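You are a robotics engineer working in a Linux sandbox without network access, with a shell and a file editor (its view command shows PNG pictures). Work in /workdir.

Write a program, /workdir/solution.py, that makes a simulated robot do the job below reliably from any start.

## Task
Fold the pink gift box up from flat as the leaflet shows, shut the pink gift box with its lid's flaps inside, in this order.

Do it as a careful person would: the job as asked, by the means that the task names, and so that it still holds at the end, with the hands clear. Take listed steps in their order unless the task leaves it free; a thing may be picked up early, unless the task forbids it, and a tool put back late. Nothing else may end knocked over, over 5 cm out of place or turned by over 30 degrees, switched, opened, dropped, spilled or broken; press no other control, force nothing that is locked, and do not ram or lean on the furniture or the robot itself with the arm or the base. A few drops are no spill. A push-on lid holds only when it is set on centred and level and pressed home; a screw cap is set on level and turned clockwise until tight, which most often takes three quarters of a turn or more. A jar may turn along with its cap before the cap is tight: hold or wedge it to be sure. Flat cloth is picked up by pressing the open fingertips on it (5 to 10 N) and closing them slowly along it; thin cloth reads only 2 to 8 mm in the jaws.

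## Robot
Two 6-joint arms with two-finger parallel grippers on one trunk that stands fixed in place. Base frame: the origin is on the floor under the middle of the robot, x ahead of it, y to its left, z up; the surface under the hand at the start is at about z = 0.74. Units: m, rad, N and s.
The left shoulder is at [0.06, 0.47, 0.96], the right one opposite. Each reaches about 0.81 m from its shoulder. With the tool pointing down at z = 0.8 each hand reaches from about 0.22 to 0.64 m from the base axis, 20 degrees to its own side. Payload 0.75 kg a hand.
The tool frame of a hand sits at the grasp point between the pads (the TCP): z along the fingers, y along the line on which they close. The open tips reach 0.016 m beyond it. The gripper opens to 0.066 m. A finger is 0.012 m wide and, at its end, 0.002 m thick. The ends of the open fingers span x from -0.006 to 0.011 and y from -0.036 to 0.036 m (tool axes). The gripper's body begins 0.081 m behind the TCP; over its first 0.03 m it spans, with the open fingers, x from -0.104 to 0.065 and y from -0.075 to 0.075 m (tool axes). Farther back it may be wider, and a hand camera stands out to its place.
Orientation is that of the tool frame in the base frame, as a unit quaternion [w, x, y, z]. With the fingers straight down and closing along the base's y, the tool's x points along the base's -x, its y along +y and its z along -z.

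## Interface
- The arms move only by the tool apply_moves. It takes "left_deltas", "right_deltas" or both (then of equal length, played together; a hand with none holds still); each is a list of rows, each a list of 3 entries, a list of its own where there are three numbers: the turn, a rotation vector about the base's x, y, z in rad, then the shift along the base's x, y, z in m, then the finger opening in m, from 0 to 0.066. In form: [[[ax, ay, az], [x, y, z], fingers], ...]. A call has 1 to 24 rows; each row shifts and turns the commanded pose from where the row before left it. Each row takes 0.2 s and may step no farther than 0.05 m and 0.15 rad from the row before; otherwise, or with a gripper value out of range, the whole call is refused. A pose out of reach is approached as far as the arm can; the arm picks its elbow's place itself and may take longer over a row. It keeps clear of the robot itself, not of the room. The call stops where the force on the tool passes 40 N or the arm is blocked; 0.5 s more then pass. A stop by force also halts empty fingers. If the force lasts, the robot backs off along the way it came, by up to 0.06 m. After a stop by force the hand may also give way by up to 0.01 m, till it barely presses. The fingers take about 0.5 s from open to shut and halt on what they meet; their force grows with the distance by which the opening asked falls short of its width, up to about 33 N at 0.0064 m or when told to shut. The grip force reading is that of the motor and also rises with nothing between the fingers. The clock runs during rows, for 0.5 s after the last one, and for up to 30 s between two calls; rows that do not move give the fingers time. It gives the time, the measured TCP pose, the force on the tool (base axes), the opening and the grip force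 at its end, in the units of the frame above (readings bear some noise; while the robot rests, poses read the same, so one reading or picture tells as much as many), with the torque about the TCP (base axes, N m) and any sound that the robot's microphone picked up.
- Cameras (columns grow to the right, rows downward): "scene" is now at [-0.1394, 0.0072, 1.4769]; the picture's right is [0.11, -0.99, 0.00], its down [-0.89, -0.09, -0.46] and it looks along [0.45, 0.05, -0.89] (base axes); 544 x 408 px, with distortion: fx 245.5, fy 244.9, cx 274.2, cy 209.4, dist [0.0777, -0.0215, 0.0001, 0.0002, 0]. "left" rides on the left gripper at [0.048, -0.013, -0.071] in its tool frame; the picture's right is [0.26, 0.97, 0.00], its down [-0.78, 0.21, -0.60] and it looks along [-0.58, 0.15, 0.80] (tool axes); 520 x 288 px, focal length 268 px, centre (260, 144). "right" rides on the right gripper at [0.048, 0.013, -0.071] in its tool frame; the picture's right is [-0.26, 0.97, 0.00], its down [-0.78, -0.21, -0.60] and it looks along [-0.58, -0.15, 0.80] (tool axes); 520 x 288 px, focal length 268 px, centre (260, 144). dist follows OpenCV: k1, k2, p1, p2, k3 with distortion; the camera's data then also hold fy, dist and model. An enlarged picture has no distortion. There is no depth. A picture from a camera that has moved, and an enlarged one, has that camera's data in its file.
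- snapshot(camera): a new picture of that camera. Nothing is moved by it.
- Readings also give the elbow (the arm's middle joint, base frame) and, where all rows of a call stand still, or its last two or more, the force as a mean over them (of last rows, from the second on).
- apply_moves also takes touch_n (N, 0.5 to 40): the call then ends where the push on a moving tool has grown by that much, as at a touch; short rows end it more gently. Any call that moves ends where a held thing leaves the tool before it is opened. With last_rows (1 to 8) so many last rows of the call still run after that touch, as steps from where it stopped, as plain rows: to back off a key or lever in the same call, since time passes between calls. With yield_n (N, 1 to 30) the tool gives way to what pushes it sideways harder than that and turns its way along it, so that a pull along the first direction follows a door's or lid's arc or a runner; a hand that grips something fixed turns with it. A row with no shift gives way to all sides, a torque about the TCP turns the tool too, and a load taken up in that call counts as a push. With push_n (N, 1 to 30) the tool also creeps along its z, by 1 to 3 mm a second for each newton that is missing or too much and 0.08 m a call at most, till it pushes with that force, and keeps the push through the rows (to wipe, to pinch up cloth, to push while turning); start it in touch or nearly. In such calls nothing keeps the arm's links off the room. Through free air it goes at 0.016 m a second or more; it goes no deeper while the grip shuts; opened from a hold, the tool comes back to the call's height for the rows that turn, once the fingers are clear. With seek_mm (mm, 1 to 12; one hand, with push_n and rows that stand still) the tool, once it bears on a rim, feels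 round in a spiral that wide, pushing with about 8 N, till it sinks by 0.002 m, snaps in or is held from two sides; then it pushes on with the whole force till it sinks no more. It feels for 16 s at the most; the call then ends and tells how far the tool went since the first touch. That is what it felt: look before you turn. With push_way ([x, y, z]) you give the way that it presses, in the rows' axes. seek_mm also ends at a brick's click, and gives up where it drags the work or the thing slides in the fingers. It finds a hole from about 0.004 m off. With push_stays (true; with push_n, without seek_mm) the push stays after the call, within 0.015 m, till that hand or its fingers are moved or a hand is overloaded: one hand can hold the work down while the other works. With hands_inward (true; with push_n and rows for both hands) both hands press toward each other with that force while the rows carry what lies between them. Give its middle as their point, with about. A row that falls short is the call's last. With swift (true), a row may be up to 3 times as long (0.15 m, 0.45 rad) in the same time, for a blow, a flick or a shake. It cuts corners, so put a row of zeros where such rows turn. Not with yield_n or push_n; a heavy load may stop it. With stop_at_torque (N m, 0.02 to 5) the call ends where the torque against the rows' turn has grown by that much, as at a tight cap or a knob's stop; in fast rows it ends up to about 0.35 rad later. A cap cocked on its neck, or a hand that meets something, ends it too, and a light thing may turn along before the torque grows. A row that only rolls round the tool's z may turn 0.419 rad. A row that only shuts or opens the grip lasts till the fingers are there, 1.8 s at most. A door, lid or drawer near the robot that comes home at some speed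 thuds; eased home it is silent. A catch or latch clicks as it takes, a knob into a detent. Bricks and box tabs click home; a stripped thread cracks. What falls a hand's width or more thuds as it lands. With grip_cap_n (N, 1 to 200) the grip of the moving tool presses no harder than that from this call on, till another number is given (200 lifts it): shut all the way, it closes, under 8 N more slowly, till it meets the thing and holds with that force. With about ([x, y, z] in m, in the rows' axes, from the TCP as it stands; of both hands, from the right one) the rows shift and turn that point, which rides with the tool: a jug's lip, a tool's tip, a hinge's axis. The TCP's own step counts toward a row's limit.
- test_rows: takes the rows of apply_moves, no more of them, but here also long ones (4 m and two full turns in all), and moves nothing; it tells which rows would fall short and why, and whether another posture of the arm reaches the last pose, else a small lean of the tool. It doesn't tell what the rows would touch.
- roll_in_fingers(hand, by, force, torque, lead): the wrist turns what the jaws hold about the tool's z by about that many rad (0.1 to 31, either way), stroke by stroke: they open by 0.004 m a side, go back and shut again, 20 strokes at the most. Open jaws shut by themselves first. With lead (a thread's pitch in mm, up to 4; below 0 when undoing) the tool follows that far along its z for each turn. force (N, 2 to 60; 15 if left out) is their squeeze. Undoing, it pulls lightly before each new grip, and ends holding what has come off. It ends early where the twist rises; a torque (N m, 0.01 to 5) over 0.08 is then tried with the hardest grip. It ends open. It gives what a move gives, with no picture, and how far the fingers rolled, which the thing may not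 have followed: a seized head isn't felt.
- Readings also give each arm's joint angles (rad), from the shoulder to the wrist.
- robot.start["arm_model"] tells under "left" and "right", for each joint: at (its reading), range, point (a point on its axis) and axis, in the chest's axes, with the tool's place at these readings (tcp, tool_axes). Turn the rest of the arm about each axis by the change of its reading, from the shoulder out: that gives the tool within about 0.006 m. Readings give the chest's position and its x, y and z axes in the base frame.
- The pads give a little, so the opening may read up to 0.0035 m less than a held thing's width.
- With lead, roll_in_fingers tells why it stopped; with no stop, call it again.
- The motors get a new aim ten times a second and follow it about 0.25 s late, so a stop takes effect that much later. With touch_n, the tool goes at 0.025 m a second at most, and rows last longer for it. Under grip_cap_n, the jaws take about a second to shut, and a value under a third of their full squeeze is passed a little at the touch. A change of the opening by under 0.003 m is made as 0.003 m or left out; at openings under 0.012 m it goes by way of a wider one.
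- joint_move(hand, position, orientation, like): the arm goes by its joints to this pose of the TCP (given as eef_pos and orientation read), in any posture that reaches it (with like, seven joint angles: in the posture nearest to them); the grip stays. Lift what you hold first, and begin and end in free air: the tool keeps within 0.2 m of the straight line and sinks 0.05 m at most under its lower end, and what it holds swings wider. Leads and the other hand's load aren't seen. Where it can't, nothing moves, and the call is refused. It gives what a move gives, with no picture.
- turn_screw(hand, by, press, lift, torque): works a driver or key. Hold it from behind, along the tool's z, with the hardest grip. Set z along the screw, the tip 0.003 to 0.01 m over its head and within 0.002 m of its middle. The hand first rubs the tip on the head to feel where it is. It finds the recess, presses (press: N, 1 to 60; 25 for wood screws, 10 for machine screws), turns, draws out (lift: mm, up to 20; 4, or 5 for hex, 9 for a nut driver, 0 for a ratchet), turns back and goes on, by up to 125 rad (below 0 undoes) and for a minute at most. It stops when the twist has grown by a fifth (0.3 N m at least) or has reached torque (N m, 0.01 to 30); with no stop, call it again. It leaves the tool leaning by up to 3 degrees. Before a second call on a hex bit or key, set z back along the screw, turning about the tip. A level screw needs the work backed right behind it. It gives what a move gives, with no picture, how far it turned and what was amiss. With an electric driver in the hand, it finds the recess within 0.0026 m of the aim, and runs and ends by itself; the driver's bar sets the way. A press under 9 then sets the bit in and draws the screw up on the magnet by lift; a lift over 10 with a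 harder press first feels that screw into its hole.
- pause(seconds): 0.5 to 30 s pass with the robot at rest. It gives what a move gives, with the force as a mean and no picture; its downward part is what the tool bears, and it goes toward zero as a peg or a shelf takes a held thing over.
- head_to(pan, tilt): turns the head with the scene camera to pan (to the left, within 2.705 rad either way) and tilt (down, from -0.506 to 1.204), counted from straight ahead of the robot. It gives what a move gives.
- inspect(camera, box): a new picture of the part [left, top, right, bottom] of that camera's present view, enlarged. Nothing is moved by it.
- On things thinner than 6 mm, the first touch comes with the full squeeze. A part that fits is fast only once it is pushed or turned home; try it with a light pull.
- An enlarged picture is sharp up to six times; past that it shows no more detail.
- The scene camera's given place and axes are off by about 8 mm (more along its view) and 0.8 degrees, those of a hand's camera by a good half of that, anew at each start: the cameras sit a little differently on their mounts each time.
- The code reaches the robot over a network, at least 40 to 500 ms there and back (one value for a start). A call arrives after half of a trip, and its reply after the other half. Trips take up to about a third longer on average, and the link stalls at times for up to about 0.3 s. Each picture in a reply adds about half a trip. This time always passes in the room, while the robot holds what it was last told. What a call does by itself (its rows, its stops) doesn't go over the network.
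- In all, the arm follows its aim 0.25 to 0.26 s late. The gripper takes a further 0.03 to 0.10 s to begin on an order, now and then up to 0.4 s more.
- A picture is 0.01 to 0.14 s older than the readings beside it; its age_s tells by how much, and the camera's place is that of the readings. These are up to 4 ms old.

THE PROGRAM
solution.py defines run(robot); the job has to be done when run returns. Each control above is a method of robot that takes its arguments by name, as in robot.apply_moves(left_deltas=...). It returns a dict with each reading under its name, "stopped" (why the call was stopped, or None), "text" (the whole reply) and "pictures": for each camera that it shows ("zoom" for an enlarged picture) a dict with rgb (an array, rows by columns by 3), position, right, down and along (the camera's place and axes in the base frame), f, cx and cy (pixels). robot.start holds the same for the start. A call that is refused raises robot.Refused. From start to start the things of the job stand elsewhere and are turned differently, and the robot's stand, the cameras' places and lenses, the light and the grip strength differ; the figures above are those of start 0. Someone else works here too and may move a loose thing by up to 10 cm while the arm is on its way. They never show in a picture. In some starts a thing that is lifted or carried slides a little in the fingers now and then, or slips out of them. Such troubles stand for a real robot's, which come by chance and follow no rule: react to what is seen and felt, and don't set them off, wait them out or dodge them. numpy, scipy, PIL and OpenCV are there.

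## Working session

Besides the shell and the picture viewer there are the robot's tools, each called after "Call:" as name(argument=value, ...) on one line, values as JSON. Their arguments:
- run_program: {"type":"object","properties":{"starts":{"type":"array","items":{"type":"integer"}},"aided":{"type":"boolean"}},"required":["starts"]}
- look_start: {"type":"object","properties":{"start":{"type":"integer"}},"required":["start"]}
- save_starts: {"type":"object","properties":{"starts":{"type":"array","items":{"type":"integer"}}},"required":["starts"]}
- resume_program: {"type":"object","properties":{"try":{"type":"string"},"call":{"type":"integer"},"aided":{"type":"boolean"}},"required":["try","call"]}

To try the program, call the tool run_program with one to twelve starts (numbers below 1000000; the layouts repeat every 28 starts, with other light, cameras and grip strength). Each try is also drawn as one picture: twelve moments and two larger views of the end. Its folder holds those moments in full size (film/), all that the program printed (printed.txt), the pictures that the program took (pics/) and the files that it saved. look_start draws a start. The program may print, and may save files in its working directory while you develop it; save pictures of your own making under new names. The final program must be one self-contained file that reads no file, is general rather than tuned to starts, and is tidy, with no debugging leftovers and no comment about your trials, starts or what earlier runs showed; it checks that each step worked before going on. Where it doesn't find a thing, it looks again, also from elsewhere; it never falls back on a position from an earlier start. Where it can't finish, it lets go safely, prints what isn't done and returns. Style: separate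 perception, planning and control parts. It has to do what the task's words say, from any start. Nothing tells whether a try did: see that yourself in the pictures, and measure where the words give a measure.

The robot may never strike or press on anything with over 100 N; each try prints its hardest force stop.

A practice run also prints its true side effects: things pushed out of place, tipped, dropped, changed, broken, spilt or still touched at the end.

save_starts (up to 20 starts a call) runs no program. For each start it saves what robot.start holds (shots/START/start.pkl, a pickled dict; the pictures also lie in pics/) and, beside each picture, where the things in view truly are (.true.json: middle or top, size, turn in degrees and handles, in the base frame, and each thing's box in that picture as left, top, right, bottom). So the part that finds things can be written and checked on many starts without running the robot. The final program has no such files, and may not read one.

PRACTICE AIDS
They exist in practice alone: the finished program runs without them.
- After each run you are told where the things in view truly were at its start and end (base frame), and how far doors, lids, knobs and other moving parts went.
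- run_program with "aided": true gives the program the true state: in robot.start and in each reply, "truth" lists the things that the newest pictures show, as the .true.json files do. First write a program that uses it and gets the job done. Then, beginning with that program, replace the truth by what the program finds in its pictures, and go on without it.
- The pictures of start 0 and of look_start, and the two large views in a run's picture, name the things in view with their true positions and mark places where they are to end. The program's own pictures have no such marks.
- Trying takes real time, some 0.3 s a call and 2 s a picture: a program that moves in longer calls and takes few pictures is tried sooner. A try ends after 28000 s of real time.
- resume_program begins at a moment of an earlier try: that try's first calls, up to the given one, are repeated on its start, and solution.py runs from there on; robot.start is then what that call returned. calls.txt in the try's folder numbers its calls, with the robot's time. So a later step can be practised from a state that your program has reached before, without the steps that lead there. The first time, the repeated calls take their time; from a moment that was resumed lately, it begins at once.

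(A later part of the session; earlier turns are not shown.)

```bash
cd /workdir && cat src/e_job.py | sed -n 420,900p
```

```text
        self.push(FRONT, -EY * 2 - UP * 3)
        self.go(FRONT, over[-1], dwell=2)
        self.assume({'far side': 85, 'near front ear': 90, 'far front ear': 90})
        self.let_go(LID)

    def squeeze_front(self, crease):
        """Rock the doubled wall in the jaws till it closes, and keep it shut with a light grip."""
        def pinch(tilt, up=14, opening=0.0):
            self.go(FRONT, Pose(crease.at((-3.4, up)), crease.axes(tilt), opening), swing=2.5, dwell=2)

        self.push(FRONT, ZERO)
        pinch(-4, 11)
        for tilt in (-16, 6) * 3:
            if self.arms[FRONT].width < 10:
                break
            pinch(tilt)
        pinch(0)
        if self.arms[FRONT].width > 10.5:
            raise Mishap('the front wall does not close')
        pinch(0, opening=7.5)

    def roll_front(self):
        """Roll the inner wall down over the ears and squeeze it to the front wall.

        The ear of a side that leans out is pushed askew by the wall's top; righting that side frees it.
        """
        self.bring(*FRONT_STATION, slack=3)
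        crease, bend = front_crease(12), self.folds['wall top'] + self.folds['inner wall']
        rising, over, down = front_way(crease, self.folds['front wall'], bend)
        self.bend_front_over(rising, over)
        grip = self.hold_side(FAR, 33)
        self.push(LID, -EX * 2)
        self.go(LID, grip.carried(Frame.about(EX * HALF_X, -EY, 5)), dwell=2)
        self.track()
        self.assume({'wall top': 77, 'inner wall': 103})
        inward = EY * 4 * (bend > SPRUNG)
        self.push(LID, -inward)
        self.push(FRONT, inward - UP * 6)
        for pose in down:
            self.go(FRONT, pose, step=4, swing=2.5, lag=1, dwell=1)
        self.push(LID, ZERO)
        self.push(FRONT, -UP * 3)
        self.go(FRONT, roll_over(crease, 26, 15, -9, 0), roll_over(crease, 18, 11, -4, 0), step=3, swing=2.5, lag=1, dwell=1)
        self.squeeze_front(crease)
        self.let_go(LID)
        self.press_tabs()
        self.let_go(FRONT, 30)

    def wall_top(self, x, roll):
        return resting_on(np.array([x, -HALF_Y + 8, WALL + CARD]), lean(90, 50, roll), overlap=12)

    def press_tabs(self):
        """Come round the hand that holds the front wall, and press on its top till both tabs have clicked home."""
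        axes = lean(-25, 45, 90)
        self.travel({LID: Pose(np.array([-105, 40, 100]), axes, 0.0)})
        for inward in (6, 2.5, 9.5):
            self.hold_down(LID, Pose(np.array([-75, inward - HALF_Y, WALL + 7]), axes, 0.0))
            for force in (20, 26):
                if not self.locked:
                    self.push(LID, -UP * force)
                    self.go(LID, dwell=3)
            self.ease_off(LID)
            if self.locked:
                self.assume({'wall top': 90, 'inner wall': 90})
                break

    def flatten_wing(self, flank):
        """Clamp a wing down on the lid, so that it stays past upright and will clear the side wall."""
        self.bring(*WINGS.inside, slack=3)
        hand, angles = flank, np.linspace(75, 175, 12)
        crease = self.choose(hand, wing_crease(flank, WINGS.middle, hand).slants(),
                             lambda option: [option.clamp(72).raised(50), *map(option.clamp, angles)])
        ready = finger_at(crease.at((-42, MID)), crease.clamp(72).axes, OPEN, -crease.out)
        self.expect({crease.name: self.folds[crease.name]})
        self.come(hand, ready, above=25)
        self.arms[hand].firm = True
        self.push(hand, -UP * 18)
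        self.go(hand, ready, dwell=1)
        self.go(hand, *map(crease.clamp, angles), lag=1, swing=4, dwell=8)
        self.push(hand, -UP * 6)
        self.go(hand, *[crease.clamp(angle).raised(1) for angle in np.linspace(angles[-1], 88, 8)], lag=2, swing=8)
        self.arms[hand].firm = False
        self.push(hand, ZERO)
        self.go(hand, ready.shifted(crease.out * 3).raised(8), step=10, lag=2)
        self.go(hand, ready.raised(55), free=True)
        self.expect({crease.name: 96})

    def fold_flap(self):
        """The flap keeps much of its spring: that is what holds the lid shut."""
        self.bring(36, -90)
        crease = self.best_slant(LID, FLAP_CREASE.slants(range(-20, 1, 5)))
        self.take(LID, crease, (20, 165))
        self.stand_back(150, FRONT)
        self.bend(LID, crease, 120)

    def raise_back(self):
        """Tip the tray over onto its back wall, while the lid lies on the table, and set it down again."""
        self.bring(62, 78, slack=3)
        crease = front_crease(-25, -EAR_Y)
        way = [crease.grip(90, radius=16).carried(Frame.about(np.array([0, HALF_Y, MID]), -EX, angle)).raised(angle / 22)
               for angle in np.linspace(0, 94, 10)]
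        self.stand_back(-150, FRONT)
        self.grip_from_above(LID, crease, 90, radius=16)
        self.expect({'back wall': 36, 'lid': 4})
        self.go(LID, *way[1:], step=25, dwell=15)
        self.go(LID, *way[-2::-1], step=30)
        self.let_go(LID, 40)

    def swing_lid_over(self):
        """From behind, push the back wall upright and bend the lid over until its flap hangs above the front wall."""
        end = lid_point(self.folds['back wall'], self.folds['back wall'] + self.folds['lid'], LID_LENGTH)
        low = min(end[2] - 20, 95)
        self.hold_down(FRONT, self.wall_top(0, 180))
        self.travel({LID: under_lid(270, low)})
        self.make_sure_of_place()
        self.go(LID, under_lid(265, low), free=True, dwell=1)
        self.expect({'back wall': 90, 'lid': 66, 'flap': self.folds['flap']})
        self.go(LID, *[under_lid(y, z) for y, z in ((205, low), (170, 115), (125, 115), (95, 98))], step=15)
        self.push(LID, -EY * 2)
        self.go(LID, under_lid(78, 90), lid_prop(70), step=6)
        self.push(LID, -EY * 3)
        self.push(FRONT, EY * 2 - UP * 13)
        self.go(LID, lid_prop(50), lid_prop(39), swing=3, dwell=1)
        self.push(LID, ZERO)
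        self.push(FRONT, -UP * 13)
        self.go(LID)
        self.push(FRONT, ZERO)
        pose = self.pose(FRONT)
        self.go(FRONT, pose.shifted((0, -5, 8)), pose.shifted((0, -65, 15)), free=True)
        self.stand_back(0, FRONT)
        self.read_creases([FRONT])

    def tuck_flap(self):
        """Pinch the flap past square, lower it inside the front wall and press the lid home."""
        wall, flap = self.folds['back wall'], self.folds['flap']
        slope = wall + self.folds['lid']
        if not 140 < slope < 168:
            raise Mishap('the lid does not stand over the box')
        self.come(FRONT, flap_pinch(wall, slope, flap - 22, 38), above=15)
        slope = max(slope, 156)
        self.go(FRONT, flap_pinch(wall, slope, flap, 29), lag=1, step=8)
        for angle, force in ((85, 3), (108, 5)):
            self.push(LID, -EY * force)
            self.push(FRONT, EY * force)
            self.go(FRONT, flap_pinch(wall, slope, (angle + flap) / 2), flap_pinch(wall, slope, angle),
                    lag=1, swing=3.5, dwell=1)
            flap = angle
        self.go(FRONT, flap_pinch(wall, 169, flap - 2), step=5, dwell=1)
        self.push(LID, ZERO)
        self.push(FRONT, ZERO)
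        self.go(FRONT, lid_press(wall, 170, 22, 34), lid_press(wall, 171, 10, 44), lid_press(wall, 172), lag=1, dwell=1)
        self.go(FRONT, lid_press(wall, 181), step=4, dwell=5)
        self.expect({'back wall': 88, 'lid': 92, 'flap': 88})
        pose = self.pose(LID)
        self.go(LID, pose.shifted((0, 15, 15)), pose.shifted((0, 60, 80)), free=True)
        self.go(FRONT, lid_press(wall, 181).raised(20), step=4)

    def shut_lid(self):
        self.bring(98, 20, slack=3)
        self.swing_lid_over()
        self.tuck_flap()

    def next_step(self):
        """What is to be done next, by the state of the box: its name, method and arguments."""
        folds = self.folds
        if self.edge is None:
            return 'finding the box', self.calibrate, ()
        if folds['front wall'] < 70:
            self.motion.clicks = 0
        if not self.locked:
            if folds['far side'] < 17:
                return 'raising the sides', self.start_pair, (SIDES,)
            for flank, which in FLANKS.items():
                if folds[which + ' side'] < 62:
                    return f'raising the {which} side', self.fold_up, (SIDES, flank)
            for end in (LID, FRONT):
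                for flank in (FAR, NEAR):
                    name = f'{FLANKS[flank]} {ENDS[end]} ear'
                    if folds[name] < 66:
                        return 'turning in the ' + name, self.fold_ear, (flank, end)
            if folds['front wall'] < 30:
                return 'raising the front wall', self.raise_front, ()
            return 'rolling the front wall in', self.roll_front, ()
        if folds['back wall'] < 25:
            if folds['far wing'] < 17:
                return 'raising the wings', self.start_pair, (WINGS,)
            for flank, which in FLANKS.items():
                if folds[which + ' wing'] < 60:
                    return f'raising the {which} wing', self.fold_up, (WINGS, flank)
            for flank, which in FLANKS.items():
                if folds[which + ' wing'] < 88:
                    return f'setting the {which} wing', self.flatten_wing, (flank,)
            if folds['flap'] < 50:
                return "raising the lid's flap", self.fold_flap, ()
            return 'raising the back wall', self.raise_back, ()
        if folds['back wall'] + folds['lid'] < 176:
            return 'shutting the lid', self.shut_lid, ()
        return None

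    def work(self):
        tries, unsure = {}, False
        while True:
            name, method, arguments = ('looking at the box', self.survey, ()) if unsure else self.next_step() or (None,) * 3
            if name is None:
                print('Done: the box is folded up and its lid is shut.')
                return
            tries[name] = tries.get(name, 0) + 1
            if tries[name] > 3:
                print(f'Not done: {name}, and all that comes after it.')
                return
            try:
                method(*arguments)
                tries['looking at the box'] = 0 if unsure else tries.get('looking at the box', 0)
                unsure = not unsure
            except Mishap as mishap:
                print(f'While {name}: {mishap}.')
                self.retreat()
                unsure = self.edge is not None


def run(robot):
    Job(robot).work()
```

```bash
cd /workdir && cat src/a_geometry.py src/c_planning.py
```

```text
"""Folds a flat mailer box up with two arms and shuts its lid.

Lengths are in mm, angles in degrees and forces in N. Moves are planned in the box's own axes.
"""
import re
from collections import namedtuple
from itertools import product

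import cv2
import numpy as np
from scipy.ndimage import map_coordinates
from scipy.optimize import least_squares
from scipy.spatial.transform import Rotation

# ======================================================================== geometry

EX, EY, UP = np.eye(3)
ZERO = np.zeros(3)
TABLE_Z = 740.0


class Mishap(Exception):
    """Something did not go as planned; the step under way has to start over."""


def sin(degrees):
    return np.sin(np.radians(degrees))


def cos(degrees):
    return np.cos(np.radians(degrees))


def heading(v):
    return np.degrees(np.arctan2(v[1], v[0]))


def length(v):
    return float(np.linalg.norm(v))


def turn(axis, degrees):
    """Rotation matrix about a unit axis."""
    x, y, z = axis
    k = np.array([[0, -z, y], [z, 0, -x], [-y, x, 0]])
    return np.eye(3) + sin(degrees) * k + (1 - cos(degrees)) * k @ k


def to_vector(rotation):
    return np.degrees(Rotation.from_matrix(rotation).as_rotvec())


def from_vector(vector):
    return Rotation.from_rotvec(np.radians(vector)).as_matrix()


class Frame:
    """A rigid placement. Calling it maps a point from its own axes to those it stands in."""

    def __init__(self, origin=ZERO, axes=np.eye(3)):
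        self.origin, self.axes = np.array(origin, float), np.array(axes, float)

    @classmethod
    def level(cls, origin, yaw):
        return cls(origin, turn(UP, yaw))

    @classmethod
    def about(cls, point, axis, degrees):
        rotation = turn(axis, degrees)
        return cls(point - rotation @ point, rotation)

    def __call__(self, point):
        return np.asarray(point, float) @ self.axes.T + self.origin

    def __matmul__(self, other):
        return Frame(self(other.origin), self.axes @ other.axes)

    def inverse(self):
        return Frame(-self.origin @ self.axes, self.axes.T)

    @property
    def yaw(self):
        return heading(self.axes[:, 0])

    @property
    def handedness(self):
        return 1 if np.linalg.det(self.axes) > 0 else -1


# ======================================================================== the blank
# Box axes: origin under the middle of the base, Y toward the lid, X away from the robot. Where the
# lid lies to the robot's right, these axes are mirrored and the hands swap their parts.

CARD = 3.0
HALF_X, HALF_Y, WALL = 91.5, 76.6, 43.0
EAR_Y, LID_X, LID_LENGTH, FLAP = 73.2, 87.0, 143.1, 35.0
LID_START = HALF_Y + WALL
LID_END = LID_START + LID_LENGTH


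class Panel:
    """A convex piece of card. Its outline, on the flat blank, begins with its own crease."""

    def __init__(self, name, parent, outline, creases=(0,)):
        self.name, self.parent = name, parent
        corners = np.c_[np.array(outline, float), np.zeros(len(outline))]
        sides = np.roll(corners, -1, 0) - corners
        ways = sides / np.linalg.norm(sides, axis=1)[:, None]
        normals = np.cross(ways, UP)
        normals *= np.sign(normals[0] @ (corners[0] - corners.mean(0)))
        self.hinge, self.axis = corners[0] + UP * CARD / 2, np.cross(UP, normals[0])
        self.planes = np.vstack([normals, UP, -UP])
        self.offsets = np.r_[(normals * corners).sum(1), CARD, 0]
        self.pink = np.array([k in creases for k in range(len(corners))] + [True, True])
        marks = [(corner + side * (k + 0.5) / n + UP * z, way)
                 for corner, side, way in zip(corners, sides, ways)
                 for n in [max(1, round(length(side) / 5))] for k in range(n) for z in (0, CARD)]
        self.marks, self.ways = (np.array(column) for column in zip(*marks))


def blank_panels():
    def band(x0, y0, x1, y1):
        return [(-x0, y0), (x0, y0), (x1, y1), (-x1, y1)]

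    panels = [
        Panel('base', None, band(HALF_X, -HALF_Y, HALF_X, HALF_Y), (0, 1, 2, 3)),
        Panel('front wall', 'base', band(93.3, -HALF_Y, 93.3, -119.6), (0, 2)),
        Panel('wall top', 'front wall', band(89.3, -119.6, 89.3, -126.4), (0, 2)),
        Panel('inner wall', 'wall top', band(89.3, -126.4, 86.5, -167.3)),
        Panel('back wall', 'base', band(92, HALF_Y, 92, LID_START), (0, 2)),
        Panel('lid', 'back wall', band(LID_X, LID_START, LID_X, LID_END), (0, 1, 2, 3)),
        Panel('flap', 'lid', band(82.2, LID_END, 70.6, LID_END + FLAP))]
    for which, sign in (('near', -1), ('far', 1)):
        def placed(*outline):
            return [(sign * x, y) for x, y in outline]

        side = which + ' side'
        panels += [
            Panel(side, 'base', placed((HALF_X, -EAR_Y), (HALF_X, EAR_Y), (135, EAR_Y),
                                       (135, -EAR_Y)), (0, 1, 3)),
            Panel(which + ' front ear', side, placed((94.8, -EAR_Y), (133.2, -EAR_Y), (133.2, -109),
                                                     (123.3, -128.8), (94.8, -128.8))),
            Panel(which + ' back ear', side, placed((94.8, EAR_Y), (133.2, EAR_Y), (133.2, 104.5),
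                                                    (123.3, 124), (94.8, 124))),
            Panel(which + ' tab', 'inner wall', placed((33, -167.3), (68.5, -167.3), (65.5, -170.3),
                                                       (35.5, -170.3))),
            Panel(which + ' wing', 'lid', placed((LID_X, 126.8), (LID_X, 256.5), (122.4, 243), (122.4, 163),
                                                 (108, 140), (101.6, 133), (94, 128)))]
    return panels


PANELS = blank_panels()
FLAT = {panel.name: 0.0 for panel in PANELS}


def unfold(folds):
    """The frame of each panel in the box's axes, for these crease angles."""
    frames = {None: Frame()}
    for panel in PANELS:
        frames[panel.name] = frames[panel.parent] @ Frame.about(panel.hinge, panel.axis, folds[panel.name])
    return frames


# ======================================================================== the arms

LEFT, RIGHT = HANDS = 'left', 'right'
SIDE = {LEFT: 1, RIGHT: -1}
SHOULDER = {hand: np.array([60, 470 * SIDE[hand], 960.0]) for hand in HANDS}
UPPER_ARM, FOREARM, WRIST_TO_TOOL = np.array([59.55, 0, 300]), 300.0, 199.8
JOINTS = ((UP, ZERO), (EY, UPPER_ARM), (EY, UP * FOREARM), (UP, ZERO), (EY, ZERO), (UP, UP * WRIST_TO_TOOL))
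LOWEST = np.array([-174, -103, 15, -171, -103, -171])
HIGHEST = np.array([174, 69, 177, 171, 124, 171])
TIP = np.array([3.5, 0, 16])  # the middle of the fingertips, in the tool's axes
TIP_HALF_WIDTH, OPEN = 4.9, 66.0


def arm_frames(hand, joints):
    """A frame at each joint, from the shoulder out, and last that of the tool."""
    frames = [Frame(SHOULDER[hand])]
    for (axis, link), angle in zip(JOINTS, joints):
        rotation = turn(axis, angle)
        frames.append(frames[-1] @ Frame(rotation @ link, rotation))
    return frames


def tool_frame(hand, joints):
    return arm_frames(hand, joints)[-1]


def joints_for(hand, tool, near=None):
    """The joint angles for a tool frame: nearest to those given, else in the usual posture."""
    wrist = tool(-UP * WRIST_TO_TOOL) - SHOULDER[hand]
    upper, crook = length(UPPER_ARM), heading(UPPER_ARM[[2, 0]])
    cosine = (wrist @ wrist - upper ** 2 - FOREARM ** 2) / (2 * upper * FOREARM)
    elbow = np.degrees(np.arccos(np.clip(cosine, -1, 1)))
    pitch = heading((wrist[2], length(wrist[:2]))) - heading((upper + FOREARM * cos(elbow), FOREARM * sin(elbow)))
    rest = (turn(UP, heading(wrist)) @ turn(EY, pitch + elbow)).T @ tool.axes
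    joints = np.array([heading(wrist), pitch - crook, elbow + crook, heading(rest[:, 2]),
                       heading((rest[2, 2], length(rest[:2, 2]))), heading((-rest[2, 0], rest[2, 1]))])
    if near is None:
        return joints
    flipped = joints * [1, 1, 1, 1, -1, 1] + [0, 0, 0, 180, 0, 180]
    return near + min(((option - near + 180) % 360 - 180 for option in (joints, flipped)), key=length)


# ======================================================================== planning

LID, FRONT = 1, -1  # the two ends of the box, and the hands that work at them
NEAR, FAR = -1, 1
FLANKS = {NEAR: 'near', FAR: 'far'}
ENDS = {FRONT: 'front', LID: 'back'}
DOWN = np.diag([-1.0, 1.0, -1.0])
MID = CARD / 2
SPRUNG = 70  # a bend at the front wall's top that shows it has been rolled in before


class Pose(namedtuple('Pose', 'tip axes opening')):
    """A hand: the point midway between its fingertips, the tool's axes and the jaws' opening."""

    def shifted(self, by):
        return self._replace(tip=self.tip + by)

    def raised(self, by):
        return self.shifted(UP * by)

    def opened(self, opening):
        return self._replace(opening=opening)

    def carried(self, frame):
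        return Pose(frame(self.tip), frame.axes @ self.axes * [1, frame.handedness, 1], self.opening)

    @property
    def tool(self):
        return Frame(self.tip - self.axes @ TIP, self.axes)


def lean(toward, tilt, roll=0):
    """Tool axes: the fingers lean by tilt from straight down toward a heading; unrolled, the jaws are level."""
    return turn(UP, toward) @ turn(EY, -tilt) @ DOWN @ turn(UP, roll)


def finger_at(point, axes, opening, way):
    """The pose that has, of the two fingertips, the one farther along this way at the point."""
    return Pose(point - np.sign(axes[:, 1] @ way) * axes[:, 1] * opening / 2, axes, opening)


def resting_on(point, axes, overlap=0):
    """Shut fingers whose lower edge rests on a point, so far behind their tips."""
    downward = -np.sign(round(axes[2, 0], 3)) * axes[:, 0]
    return Pose(point + axes[:, 2] * overlap - downward * (TIP_HALF_WIDTH + 0.1 * overlap), axes, 0.0)


def elbow_room(hand, poses):
    """The least margin, over these poses, of the arm's joints from their limits and from a straight wrist."""
    joints, room = None, np.inf
    for pose in poses:
        joints = joints_for(hand, pose.tool, joints)
        room = min(room, 2 * (67 - joints[1]), joints[2] - 29, joints[4] - 14, 115 - joints[4],
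                   160 - abs(joints[3]), 160 - abs(joints[5]))
    return room


def first_in_reach(hand, place, options, plan):
    """The first option whose planned poses leave the arm room enough, else the one that leaves most."""
    best = []
    for option in options:
        best.append((elbow_room(hand, [pose.carried(place) for pose in plan(option)]), option))
        if best[-1][0] > 6:
            break
    return max(best, key=lambda entry: entry[0])[1]


def on_edge(toward, tilt, flank=FAR):
    """Leaning tool axes with one finger above the other, and the long side of the hand's body toward a flank."""
    return min((lean(toward, tilt, roll) for roll in (90, -90)), key=lambda axes: flank * axes[0, 0])


def leans(toward, tilt, flank):
    """Tool axes for a pressing hand, the wished-for ones first; with a flank, on edge toward it."""
    options = [(swing, other) for swing in range(-40, 41, 10) for other in range(15, 51, 5)]
    return [on_edge(toward + swing, other, flank) if flank else lean(toward + swing, other)
            for swing, other in sorted(options, key=lambda option: abs(option[0]) / 2 + abs(option[1] - tilt))]


def polar(radius, angle, behind=0.0):
    """In a crease's cross-section (outward, up): a point of a panel at this angle, or so far behind it."""
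    return np.array([radius * cos(angle) + behind * sin(angle), radius * sin(angle) - behind * cos(angle)])


class Crease(namedtuple('Crease', 'name hinge out width toward slant')):
    """A spot on a crease at which a hand works, with its jaws across the crease.

    out: the way in which the panel lies when flat. The fingers lean along the crease, toward a
    heading, by slant. A tilt above zero tips the hand's body inward, over the box.
    """

    def at(self, spot):
        return self.hinge + self.out * spot[0] + UP * spot[1]

    def axes(self, tilt):
        return turn(np.cross(self.out, UP), tilt) @ lean(self.toward, self.slant)

    def outer_finger(self, spot, tilt, opening):
        return finger_at(self.at(spot), self.axes(tilt), opening, self.out)

    def inner_finger(self, spot, tilt, opening=0.0):
        return finger_at(self.at(spot), self.axes(tilt), opening, -self.out)

    def behind_edge(self, angle, tilt, depth, gap, opening=OPEN):
        """The outer finger a gap outside the panel's edge, its tip so deep below that edge."""
        return self.outer_finger(polar(self.width, angle) + polar(-depth, 90 + tilt, MID + gap), tilt, opening)

    def grip(self, angle, opening=0.0, radius=18):
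        return Pose(self.at(polar(radius, angle)), self.axes(angle - 90), opening)

    def clamp(self, angle, pin=-42, depth=9):
        """The inner fingertip pins the card inside the crease; the outer finger holds the panel at this angle."""
        span = polar(self.width, angle, MID) - (pin, MID)
        opening = np.sqrt(max(span @ span - depth ** 2, 0))
        tilt = heading(span) - heading((opening, depth))
        if angle > 90 + tilt:
            span = polar(self.width - depth, angle, MID) - (pin, MID)
            tilt, opening = heading(span), length(span)
        return self.inner_finger((pin, MID), tilt, min(opening - 2, OPEN))

    def slants(self, choices=range(0, 51, 5)):
        return [self._replace(slant=slant) for slant in sorted(choices, key=lambda slant: abs(slant - self.slant))]


def side_crease(flank, y, hand):
    return Crease(FLANKS[flank] + ' side', np.array([flank * HALF_X, y, MID]), flank * EX, 43.5, -90 * hand, 20)


def wing_crease(flank, y, hand):
    return Crease(FLANKS[flank] + ' wing', np.array([flank * LID_X, y, MID]), flank * EX, 35.4, -90 * hand, 20)


def front_crease(x, y=-HALF_Y):
    return Crease('front wall', np.array([x, y, MID]), -EY, WALL, 0, 0)


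FLAP_CREASE = Crease('flap', np.array([-58, LID_END, MID]), EY, FLAP, 0, 0)


def scoop_way(crease, start):
    """The poses that scoop a panel up with the outer finger: beside it, raising it, and closing on it."""
    tilt = -5 if crease.out[0] > 0 else -18
    angles = np.linspace(start, 70, 8)
    depths = 16 - angles / 20 if start < 14 else np.full(8, min(crease.width * sin(start) - 4.5, 16))
    upright = 90 + 0.8 * tilt
    return (crease.behind_edge(start, tilt, depths[0], 10),
            [crease.behind_edge(angle, tilt, depth, -2) for angle, depth in zip(angles, depths)],
            [crease.behind_edge(upright, upright - 90, 17, 0, opening) for opening in (OPEN, 50, 35, 20, 8)]
            + [crease.grip(upright)])


def hoist_way(crease, top):
    """Gripping a near panel, lift the card so that it tips over about the matching far crease."""
    span = 2 * abs(crease.hinge[0])
    return [crease.grip(90).shifted(span * np.array([1 - cos(angle), 0, sin(angle)]))
            for angle in np.linspace(0, top, 7)]


def ear_grip(flank, end, angle, flip):
    """The grip on an ear at this angle to its side wall, which is tipped outward a little as the ear goes round."""
    along = np.array([-flank * sin(angle), end * cos(angle), 0])
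    across = flip * np.array([flank * cos(angle), end * sin(angle), 0])
    tipped = turn(EY, flank * 9 * abs(sin(angle)) ** 0.7)
    return Pose(np.array([flank * HALF_X, end * EAR_Y, 0]) + tipped @ (UP * 22 + along * 34),
                tipped @ np.c_[np.cross(across, -UP), across, -UP], 0.0)


def front_push(crease, wall, bend, tilt, opening):
    """The inner fingertip behind the inner wall, for this angle of the front wall and this bend at its top."""
    return crease.inner_finger(polar(WALL, wall) + polar(35, wall + bend, MID), tilt, opening)


def front_way(crease, start, bend):
    """The poses that push the front wall upright, that bend its top over the ears, and that begin to roll it down.

    The inner finger pushes behind the inner wall; if that is bent away already, the outer one takes the front wall.
    """
    def outside(wall, tilt, opening):
        return crease.outer_finger(polar(30, wall, MID), tilt, opening)

    walls = np.linspace(start, 90, 4)
    if bend > SPRUNG:
        return ([outside(wall, -35, OPEN) for wall in walls], [outside(90, -35, 44), roll_over(crease, 34, 51, -27, 2)],
                [outside(92, -30, 42), outside(92, -10, 38), roll_over(crease, 32, 22, -6, -1)])
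    bend = max(bend, 0)
    return ([front_push(crease, wall, bend, -30, 55) for wall in walls],
            [front_push(crease, 90, angle, -27, 55) for angle in np.linspace(bend, 78, 4)[1:]]
            + [front_push(crease, 89, 80, -27, 55)],
            [roll_over(crease, 37, 33, -22, 6), roll_over(crease, 32, 22, -16, 2)])


def roll_over(crease, inward, up, tilt, gap):
    """The inner fingertip at a spot on the inner wall, the outer one a gap off the front wall."""
    return crease.inner_finger((-inward, up), tilt, min((inward + MID + gap) / cos(tilt), OPEN))


def lid_point(wall, slope, along, above=MID):
    """A point over the lid's outer face; slope is the sum of the back wall's and the lid's angles."""
    y, z = polar(WALL, wall) + polar(along, slope, above)
    return np.array([0, HALF_Y + y, MID + z])


PROP = np.array([0, HALF_Y + MID, 27.5])


def under_lid(y, z):
    """The upper finger of the hand behind the box at this spot, the lower one clear of the table."""
    opening = np.clip((z - 58.5) * 2 / sin(70), 0, OPEN)
    return finger_at(np.array([0, y, z]), on_edge(-90, 70), opening, UP)


def lid_prop(tilt):
    """The lower finger against the upright back wall; the less the tilt, the farther the upper one bends the lid."""
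    return finger_at(PROP, on_edge(-90, tilt), OPEN, -UP)


def flap_pinch(wall, slope, flap, radius=25):
    """One fingertip on the lid close to its end, the other on the flap."""
    upper = lid_point(wall, slope, LID_LENGTH - 20)
    span = upper - lid_point(wall, slope, LID_LENGTH, 0) - np.r_[0, polar(radius, slope + flap, MID)]
    return finger_at(upper, on_edge(90, heading(span[1:])), min(length(span), OPEN), EY)


def lid_press(wall, slope, tilt=5, opening=52):
    return finger_at(lid_point(wall, slope, LID_LENGTH - 20), on_edge(90, tilt), opening, EY)


def calibration_poses(hand):
    """Poses over the blank that tell the errors of an arm's joints apart."""
    side = SIDE[hand]
    return [Pose(np.array([x, side * y, TABLE_Z + z]), lean(-side * toward, tilt, side * roll), OPEN)
            for x, y, z, toward, tilt, roll in ((370, 170, 90, 0, 0, 0), (450, 130, 80, 0, -25, 0),
                                                (500, 70, 90, 90, 30, 0), (400, 120, 90, 90, 0, 0),
                                                (390, 20, 90, 90, 40, 0), (380, 100, 90, 90, 30, 90),
                                                (400, 30, 110, 90, 50, 180), (370, 130, 120, 90, 60, 100))]
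```

```bash
cd /workdir && cat src/d_control.py; cat dev/wrap.py; cat dev/mk
```

```text
# ======================================================================== control

PLAY = np.array([0.17, 0.86, 0.40, 0, 0, 0])  # by which friction holds each joint back
STIFFNESS = np.array([1050, 5240, 4010, 1050, 1750, 350])  # N mm per degree


class Arm:
    """Turns true joint angles into the robot's rows, making up for the joints' offsets, sag and friction."""

    def __init__(self, hand, reply):
        self.hand, self.offsets, self.sag, self.opening = hand, np.zeros(6), np.zeros(6), OPEN
        self.firm = self.holding = False
        self.read(reply)
        self.start_from_rest()

    def read(self, reply):
        w, *xyz = reply[self.hand + '_orientation']
        tool = Frame(np.array(reply[self.hand + '_eef_pos']) * 1000, Rotation.from_quat([*xyz, w]).as_matrix())
        joints = np.degrees(reply[self.hand + '_joint angles'])[[0, 1, 3, 4, 5, 6]]
        self.motors = joints_for(self.hand, tool, joints * np.where([1, 0, 0, 1, 0, 1], -SIDE[self.hand], 1))
        self.width = reply[self.hand + '_gripper_width'] * 1000

    def start_from_rest(self):
        """The robot now takes the measured pose for the commanded one."""
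        self.command, self.goal = self.motors, self.motors + self.offsets
        self.way, self.push, self.pushing = np.zeros(6), ZERO, ZERO

    def set_offsets(self, offsets):
        self.goal, self.offsets = self.goal + offsets - self.offsets, offsets

    def pose_at(self, joints):
        tool = tool_frame(self.hand, joints)
        return Pose(tool(TIP), tool.axes, self.opening)

    @property
    def aim(self):
        return self.pose_at(self.goal)

    @property
    def pose(self):
        return self.pose_at(self.motors + self.offsets)

    def learn_sag(self):
        """Near a straight wrist the two rolls can't be told apart, so the forearm's is given little of it."""
        self.sag = self.motors - self.command + PLAY * self.way
        excess = self.sag[3] - np.clip(self.sag[3], -0.6, 0.6)
        self.sag += excess * np.array([0, 0, 0, -1, 0, cos(self.motors[4])])

    def row(self, goal, opening):
        """The turn, shift and opening that lead on to these joint angles, pushing with self.push."""
        frames = arm_frames(self.hand, goal)
        torques = [np.cross(frames[-1](TIP) - frame.origin, self.push) @ frame.axes @ axis
                   for frame, (axis, _) in zip(frames, JOINTS)]
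        wanted = goal - self.offsets - self.sag + torques / STIFFNESS
        gap = wanted - self.command + PLAY * self.way
        self.way = np.where(np.abs(gap) > 0.07, np.sign(gap), self.way) * (not self.firm)
        before, self.command = tool_frame(self.hand, self.command), wanted + PLAY * self.way
        after = tool_frame(self.hand, self.command)
        self.goal, self.opening, self.pushing = goal, float(np.clip(opening, 0, OPEN)), self.push
        return to_vector(after.axes @ before.axes.T), after.origin - before.origin, self.opening


def rows_between(start, end, step, swing):
    return max(1, int(np.ceil(max(length(end.tip - start.tip) / step,
                                  length(to_vector(end.axes @ start.axes.T)) / swing) - 1e-6)))


def part_way(start, end, share):
    return Pose(start.tip + (end.tip - start.tip) * share,
                from_vector(to_vector(end.axes @ start.axes.T) * share) @ start.axes, end.opening)


def within_limits(joints):
    if np.any(joints < LOWEST) or np.any(joints > HIGHEST):
        raise Mishap('a pose is out of reach')
    return joints


class Motion:
    """Moves the arms through poses given in the robot's base frame."""

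    def __init__(self, robot):
        self.robot, self.clicks = robot, 0
        self.arms = {hand: Arm(hand, robot.start) for hand in HANDS}

    def follow(self, paths, step=35, swing=6.3, lag=0, **options):
        """Straight lines through each arm's poses, in step with each other; the jaws follow so many rows late."""
        count = max(map(len, paths.values()))
        paths = {arm: [arm.aim, *path] + [path[-1]] * (count - len(path)) for arm, path in paths.items()}
        tracks = {arm: [(arm.goal, arm.opening)] for arm in paths}
        for k in range(count):
            rows = max(rows_between(path[k], path[k + 1], step, swing) for path in paths.values())
            for arm, path in paths.items():
                for row in range(1, rows + 1):
                    pose = part_way(path[k], path[k + 1], row / rows)
                    joints = within_limits(joints_for(arm.hand, pose.tool, tracks[arm][-1][0]))
                    tracks[arm].append((joints, pose.opening))
        self.play({arm: [(track[min(k, len(track) - 1)][0], track[max(k - lag, 0)][1])
                         for k in range(1, len(track) + lag)] for arm, track in tracks.items()}, **options)

    def swing(self, goals):
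        """By the joints to a pose for each arm, with the fingertips never lower than on the straight way."""
        ends = {arm: within_limits(joints_for(arm.hand, pose.tool)) for arm, pose in goals.items()}
        rows = max(max(int(np.abs(ends[arm] - arm.goal).max() / 7), rows_between(arm.aim, pose, 35, 6.3))
                   for arm, pose in goals.items())
        tracks = {arm: [] for arm in goals}
        for arm, goal in goals.items():
            for share in np.linspace(0, 1, rows + 1)[1:]:
                joints = arm.goal + (ends[arm] - arm.goal) * share
                pose = arm.pose_at(joints)
                dip = max(part_way(arm.aim, goal, share).tip[2] - pose.tip[2], 0)
                tracks[arm].append((joints_for(arm.hand, pose.raised(dip).tool, joints), goal.opening))
        self.play(tracks, dwell=1, free=True)

    def play(self, tracks, dwell=0, free=False):
        """Send tracks of joint angles and openings, then dwell for some rows. free: they end in free air."""
        moved, count = list(tracks), max(map(len, tracks.values()))
        for arm in self.arms.values():
            if arm not in tracks and np.any(arm.push != arm.pushing):
                tracks[arm] = [(arm.goal, arm.opening)] * count
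        pending, stops = [{arm: track[min(k, count - 1)] for arm, track in tracks.items()}
                          for k in range(count + dwell)], 0
        while pending:
            done, stopped = self.send(pending[:18])
            pending, stops = pending[done:], stops + bool(stopped)
            if any(arm.holding and arm.width < 0.7 for arm in tracks):
                raise Mishap('the card slipped out of the fingers')
            if stopped and ('left the tool' not in stopped or stops > 6):
                raise Mishap('a move was ' + stopped.split(' (the readings')[0])
        if free:
            for arm in moved:
                arm.learn_sag()

    def send(self, steps):
        """Send steps as rows; gives how many of them were done, and why the robot stopped, if it did."""
        rows, owners = {arm.hand + '_deltas': [] for arm in steps[0]}, []
        for k, step in enumerate(steps):
            jump = max(np.abs(goal - arm.goal).max() for arm, (goal, _) in step.items())
            moves = {arm.hand + '_deltas': arm.row(*target) for arm, target in step.items()}
            parts = 1 + int(max(max(length(spin) / 8.4, length(shift) / 49, jump / 11)
                                for spin, shift, _ in moves.values()))
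            owners += [k] * parts
            for name, (spin, shift, opening) in moves.items():
                rows[name] += [[np.radians(spin / parts).tolist(), (shift / parts / 1000).tolist(), opening / 1000]] * parts
        for first in range(0, len(owners), 24):
            reply = self.robot.apply_moves(**{name: part[first:first + 24] for name, part in rows.items()})
            self.clicks += reply['text'].count('click')
            for arm in self.arms.values():
                arm.read(reply)
                if re.search(arm.hand + ' hand.*short by 0.0*[1-9]', reply['text']):
                    arm.command = arm.motors - arm.sag + PLAY * arm.way
            if reply['stopped']:
                for arm in steps[0]:
                    push = arm.push
                    arm.start_from_rest()
                    arm.push = push
                row = re.search(r'stopped in row (\d+)', reply['text'])
                return owners[min(first + (int(row.group(1)) if row else 1), len(owners)) - 1], reply['stopped']
        return len(steps), None


# ---------------- dev wrapper
import pickle, base64, time, traceback, zlib
np.set_printoptions(precision=1,suppress=True,linewidth=200)
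AB=lambda n:''.join(w[0] for w in n.split()).upper() if ' ' in n else n
class Stop(BaseException): pass
class Spy:
    def __init__(s,robot,n): s.robot,s.n,s.log,s.start,s.Refused,s.t,s.job=robot,n,[],robot.start,robot.Refused,0,None; s.truth={}; s.fresh={}; s.out=open('out.txt','w'); s.task=''
    def say(s,*a): print(s.n,*a,file=s.out,flush=True)
    def __getattr__(s,name):
        def call(**k):
            r=getattr(s.robot,name)(**k); s.n+=1; s.t=r.get('t',s.t); e=dict(n=s.n,name=name,task=s.task,r={a:b for a,b in r.items() if a not in('pictures','text')})
            if name in('snapshot','inspect'):
                s.fresh={x['name'][13:].strip():x for x in r.get('truth') or [] if x['name'].startswith('pink gift box')}; s.truth.update(s.fresh)
                p=dict(next(iter(r['pictures'].values()))); p['rgb']=cv2.imencode('.jpg',p['rgb'][...,::-1],[cv2.IMWRITE_JPEG_QUALITY,96,cv2.IMWRITE_JPEG_SAMPLING_FACTOR,cv2.IMWRITE_JPEG_SAMPLING_FACTOR_444])[1]; e['pic']=p; e['cam']=k['camera']; e['true']=s.state()
                if s.job: e['belief']=(s.job.place.origin,s.job.place.axes,dict(s.job.folds),list(s.job.doubtful))
            else:
                e['r'].pop('truth',None)
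                for l in r['text'].split('\n'):
                    if any(w in l for w in ('reach','sound','heard','click','stopp','short','block','thud')) and 'left the tool' not in l: s.say('!!',l.replace('out of reach, approached as far as the arm can','').replace('(the readings are from after the stop); the commanded pose is now the measured one','')[:130])
            s.log.append(e); return r
        return call
    def state(s):
        t=s.truth
        if '' not in t or 'left side' not in t or 'right side' not in t: return None
        piv=lambda n:np.array(t[n]['pivot'][:2])*1000; sw=piv('left side')[0]>piv('right side')[0]; f={}
        for n,x in t.items():
            if 'now' in x: f[n.replace('left','far' if sw else 'near').replace('right','near' if sw else 'far').replace('lid ','')]=x['now']
        d=(piv('right side')-piv('left side'))*(-1 if sw else 1)
        return (*(np.array(t['']['centre'][:2])*1000),heading(d),t[''].get('tilt',0)),f
def plain(o):
    if isinstance(o,Frame): return ('F',o.origin.tolist(),o.axes.tolist())
    if isinstance(o,np.ndarray): return ('A',o.tolist())
    if isinstance(o,dict): return {k:plain(v) for k,v in o.items()}
    return o.item() if isinstance(o,np.generic) else o
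def fancy(o):
    if isinstance(o,tuple) and o and o[0]=='F': return Frame(o[1],o[2])
    if isinstance(o,tuple) and o and o[0]=='A': return np.array(o[1])
    if isinstance(o,dict): return {k:fancy(v) for k,v in o.items()}
    return o
class DevJob(Job):
    depth=0
    def dump(s):
        w=s.eyes.whole
        return plain(dict(job={k:v for k,v in s.__dict__.items() if k not in('eyes','motion','arms','spy','watch')},arms={h:dict(a.__dict__) for h,a in s.motion.arms.items()},clicks=s.motion.clicks,head=s.eyes.head,mounts=s.eyes.mounts,whole=w and dict(size=w.rgb.shape,focal=w.focal,centre=w.centre,camera=w.camera),bias=getattr(s.spy,'bias',None) if 'bias' in s.spy.__dict__ else None))
    def load(s,d):
        d=fancy(d); s.motion.clicks=d.get('clicks',2*d['job'].pop('locked',0)); s.__dict__.update(d['job']); s.eyes.head,s.eyes.mounts=d['head'],d['mounts']; w=d['whole']; s.eyes.whole=Picture(np.zeros(w['size'],np.uint8),w['focal'],w['centre'],w['camera']); s.spy.bias=d['bias']
        for h,a in s.motion.arms.items(): a.__dict__.update(d['arms'][h]); s.arms[SIDE[h]*s.place.handedness]=a
    def next_step(s):
        step=super().next_step(); spy=s.spy
        if spy.log: spy.log[-1]['check']=s.dump()
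        pickle.dump(spy.log,open('log.pkl','wb'))
        spy.count=spy.__dict__.get('count',0)+1
        if step and UNTIL and (spy.count>int(UNTIL) if UNTIL.isdigit() else UNTIL in step[0]): raise Stop
        spy.task=step[0] if step else 'end'; spy.say('==',spy.task,'t=%.0f'%spy.t); return step
    def compare(s,tag,folds=True):
        st=s.spy.state()
        if st is None: return s.spy.say(tag,'%.0f %.0f %.1f'%(*s.place.origin[:2],s.place.yaw),{AB(k):round(v) for k,v in s.folds.items() if abs(v)>4} if folds else '')
        (x,y,yaw,tilt),f=st; true=Frame.level((x,y,740),yaw); mine=Frame.level((*s.place.origin[:2],740),s.place.yaw)
        if s.spy.__dict__.get('bias') is None: s.spy.bias=true@mine.inverse()
        e=true.inverse()@s.spy.bias@mine; bad=max(abs(e.origin[0]),abs(e.origin[1]),abs(e.yaw)*2.5)>2.5; last=s.spy.__dict__.setdefault('last',dict(FLAT))
        if folds or bad: s.spy.say(tag,'%.0f %.0f %.1f'%(x,y,yaw),'tilt %s'%tilt if tilt else '','ERR %.0f %.0f %.1f'%(*e.origin[:2],e.yaw) if bad else '',*[f'{AB(n)}={v:.0f}'+(f'(saw {s.folds[n]:.0f})' if abs(v-s.folds[n])>4 else '') for n,v in f.items() if folds and (abs(v-last[n])>2.5 or abs(v-s.folds[n])>4)])
        if folds: last.update(f)
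    def read_creases(s,hands):
        s.depth=1
        try: super().read_creases(hands)
        finally: s.depth=0; s.compare(' seen')
    def track(s):
        v=super().track()
        if not s.depth: s.compare(' track',False)
        return v
    def calibrate(s):
        super().calibrate(); s.spy.say('cal',*[a.offsets for a in s.motion.arms.values()],'edge %.0f'%s.edge,'%.0f %.0f'%tuple(s.place.origin[:2]))
    def retreat(s):
        import sys; s.spy.say('MISHAP',sys.exc_info()[1]); s.peek(); super().retreat()
    def retreat0(s): Job.retreat(s)
    def peek(s,*a):
        s.eyes.box(s.place,s.folds); st=s.spy.state(); last=s.spy.__dict__.get('last',FLAT)
        if st and 'roll' in s.spy.task and st[1].get('inner wall',0)>80:
            p,q,r=np.cumsum([st[1][n] for n in('front wall','wall top','inner wall')]); a+=('off %.1f z %.2f tilt %s'%(-(43*cos(p)+6.8*cos(q)+43.9*cos(r)),1.5+43*sin(p)+6.8*sin(q)+43.9*sin(r),st[0][3]),); last=st[1]
        s.spy.say('  .',*a,*(['%.0f %.0f %.0f'%st[0][:3]]+[f'{AB(n)}={v:.0f}' for n,v in st[1].items() if abs(v-last[n])>2.5] if st else []),*[f"{'L' if h>0 else 'F'}{s.pose(h).tip.round()}e{(s.pose(h).tip-s.aim(h).tip).round()}w{s.arms[h].width:.0f}".replace('.','').replace('  ',' ') for h in s.arms if s.aim(h).tip[2]<125])
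    def together(s,paths,**k):
        super().together(paths,**k)
        if any(w in s.spy.task for w in WATCH) and not k.get('free'):
            import sys; f=sys._getframe(1)
            while f.f_code.co_name in('go','together'): f=f.f_back
            if f.f_code.co_name not in('come','steer','hold_down','let_go','retreat'): s.peek(f.f_code.co_name[:6])
def run(robot):
    STATE=min(STATES,key=lambda x:min(length(np.array(x[3])-p['position']) for p in robot.start['pictures'].values())) if STATES else None
    spy=Spy(robot,STATE[0] if STATE else 0)
    if STATE: spy.start=STATE[2]
    job=DevJob(spy); job.spy=spy; spy.job=job
    if STATE: job.load(STATE[1])
    try: job.work()
    except Stop: pass
    except Exception: spy.say(traceback.format_exc())
    finally: spy.say('end t=%.0f'%spy.t); pickle.dump(spy.log,open('log.pkl','wb'))
#!/usr/bin/env python3
"""mk [final] [until=..] [watch=a,b] [from=RUN:START:CALL,...]"""
import sys,glob,pickle,shutil,time
a=dict(x.split('=') if '=' in x else (x,1) for x in sys.argv[1:]); s=''.join(open(f).read() for f in sorted(glob.glob('/workdir/src/*.py')))
shutil.copytree('/workdir/src',time.strftime('/workdir/dev/bak/%d_%H%M%S'))
if 'final' not in a:
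    S=[]
    for spec in filter(None,a.get('from','').split(',')):
        r,i,n=map(int,spec.split(':')); L=pickle.load(open(f'/workdir/runs/{r:03d}_start{i}/log.pkl','rb')); e=[e for e in L if e['n']==n][0]
        prev=[x['r'] for x in L if x['n']<=n and 'left_eef_pos' in x['r']][-1]
        S.append((n,e['check'],prev,list(map(float,e['pic']['position']))))
    s+=f"\nSTATES={S!r}\nUNTIL={a.get('until')!r}\nWATCH={[w for w in a.get('watch','').split(',') if w]!r}\n"+open('/workdir/dev/wrap.py').read()
compile(s,'solution.py','exec'); open('/workdir/solution.py','w').write(s)
```

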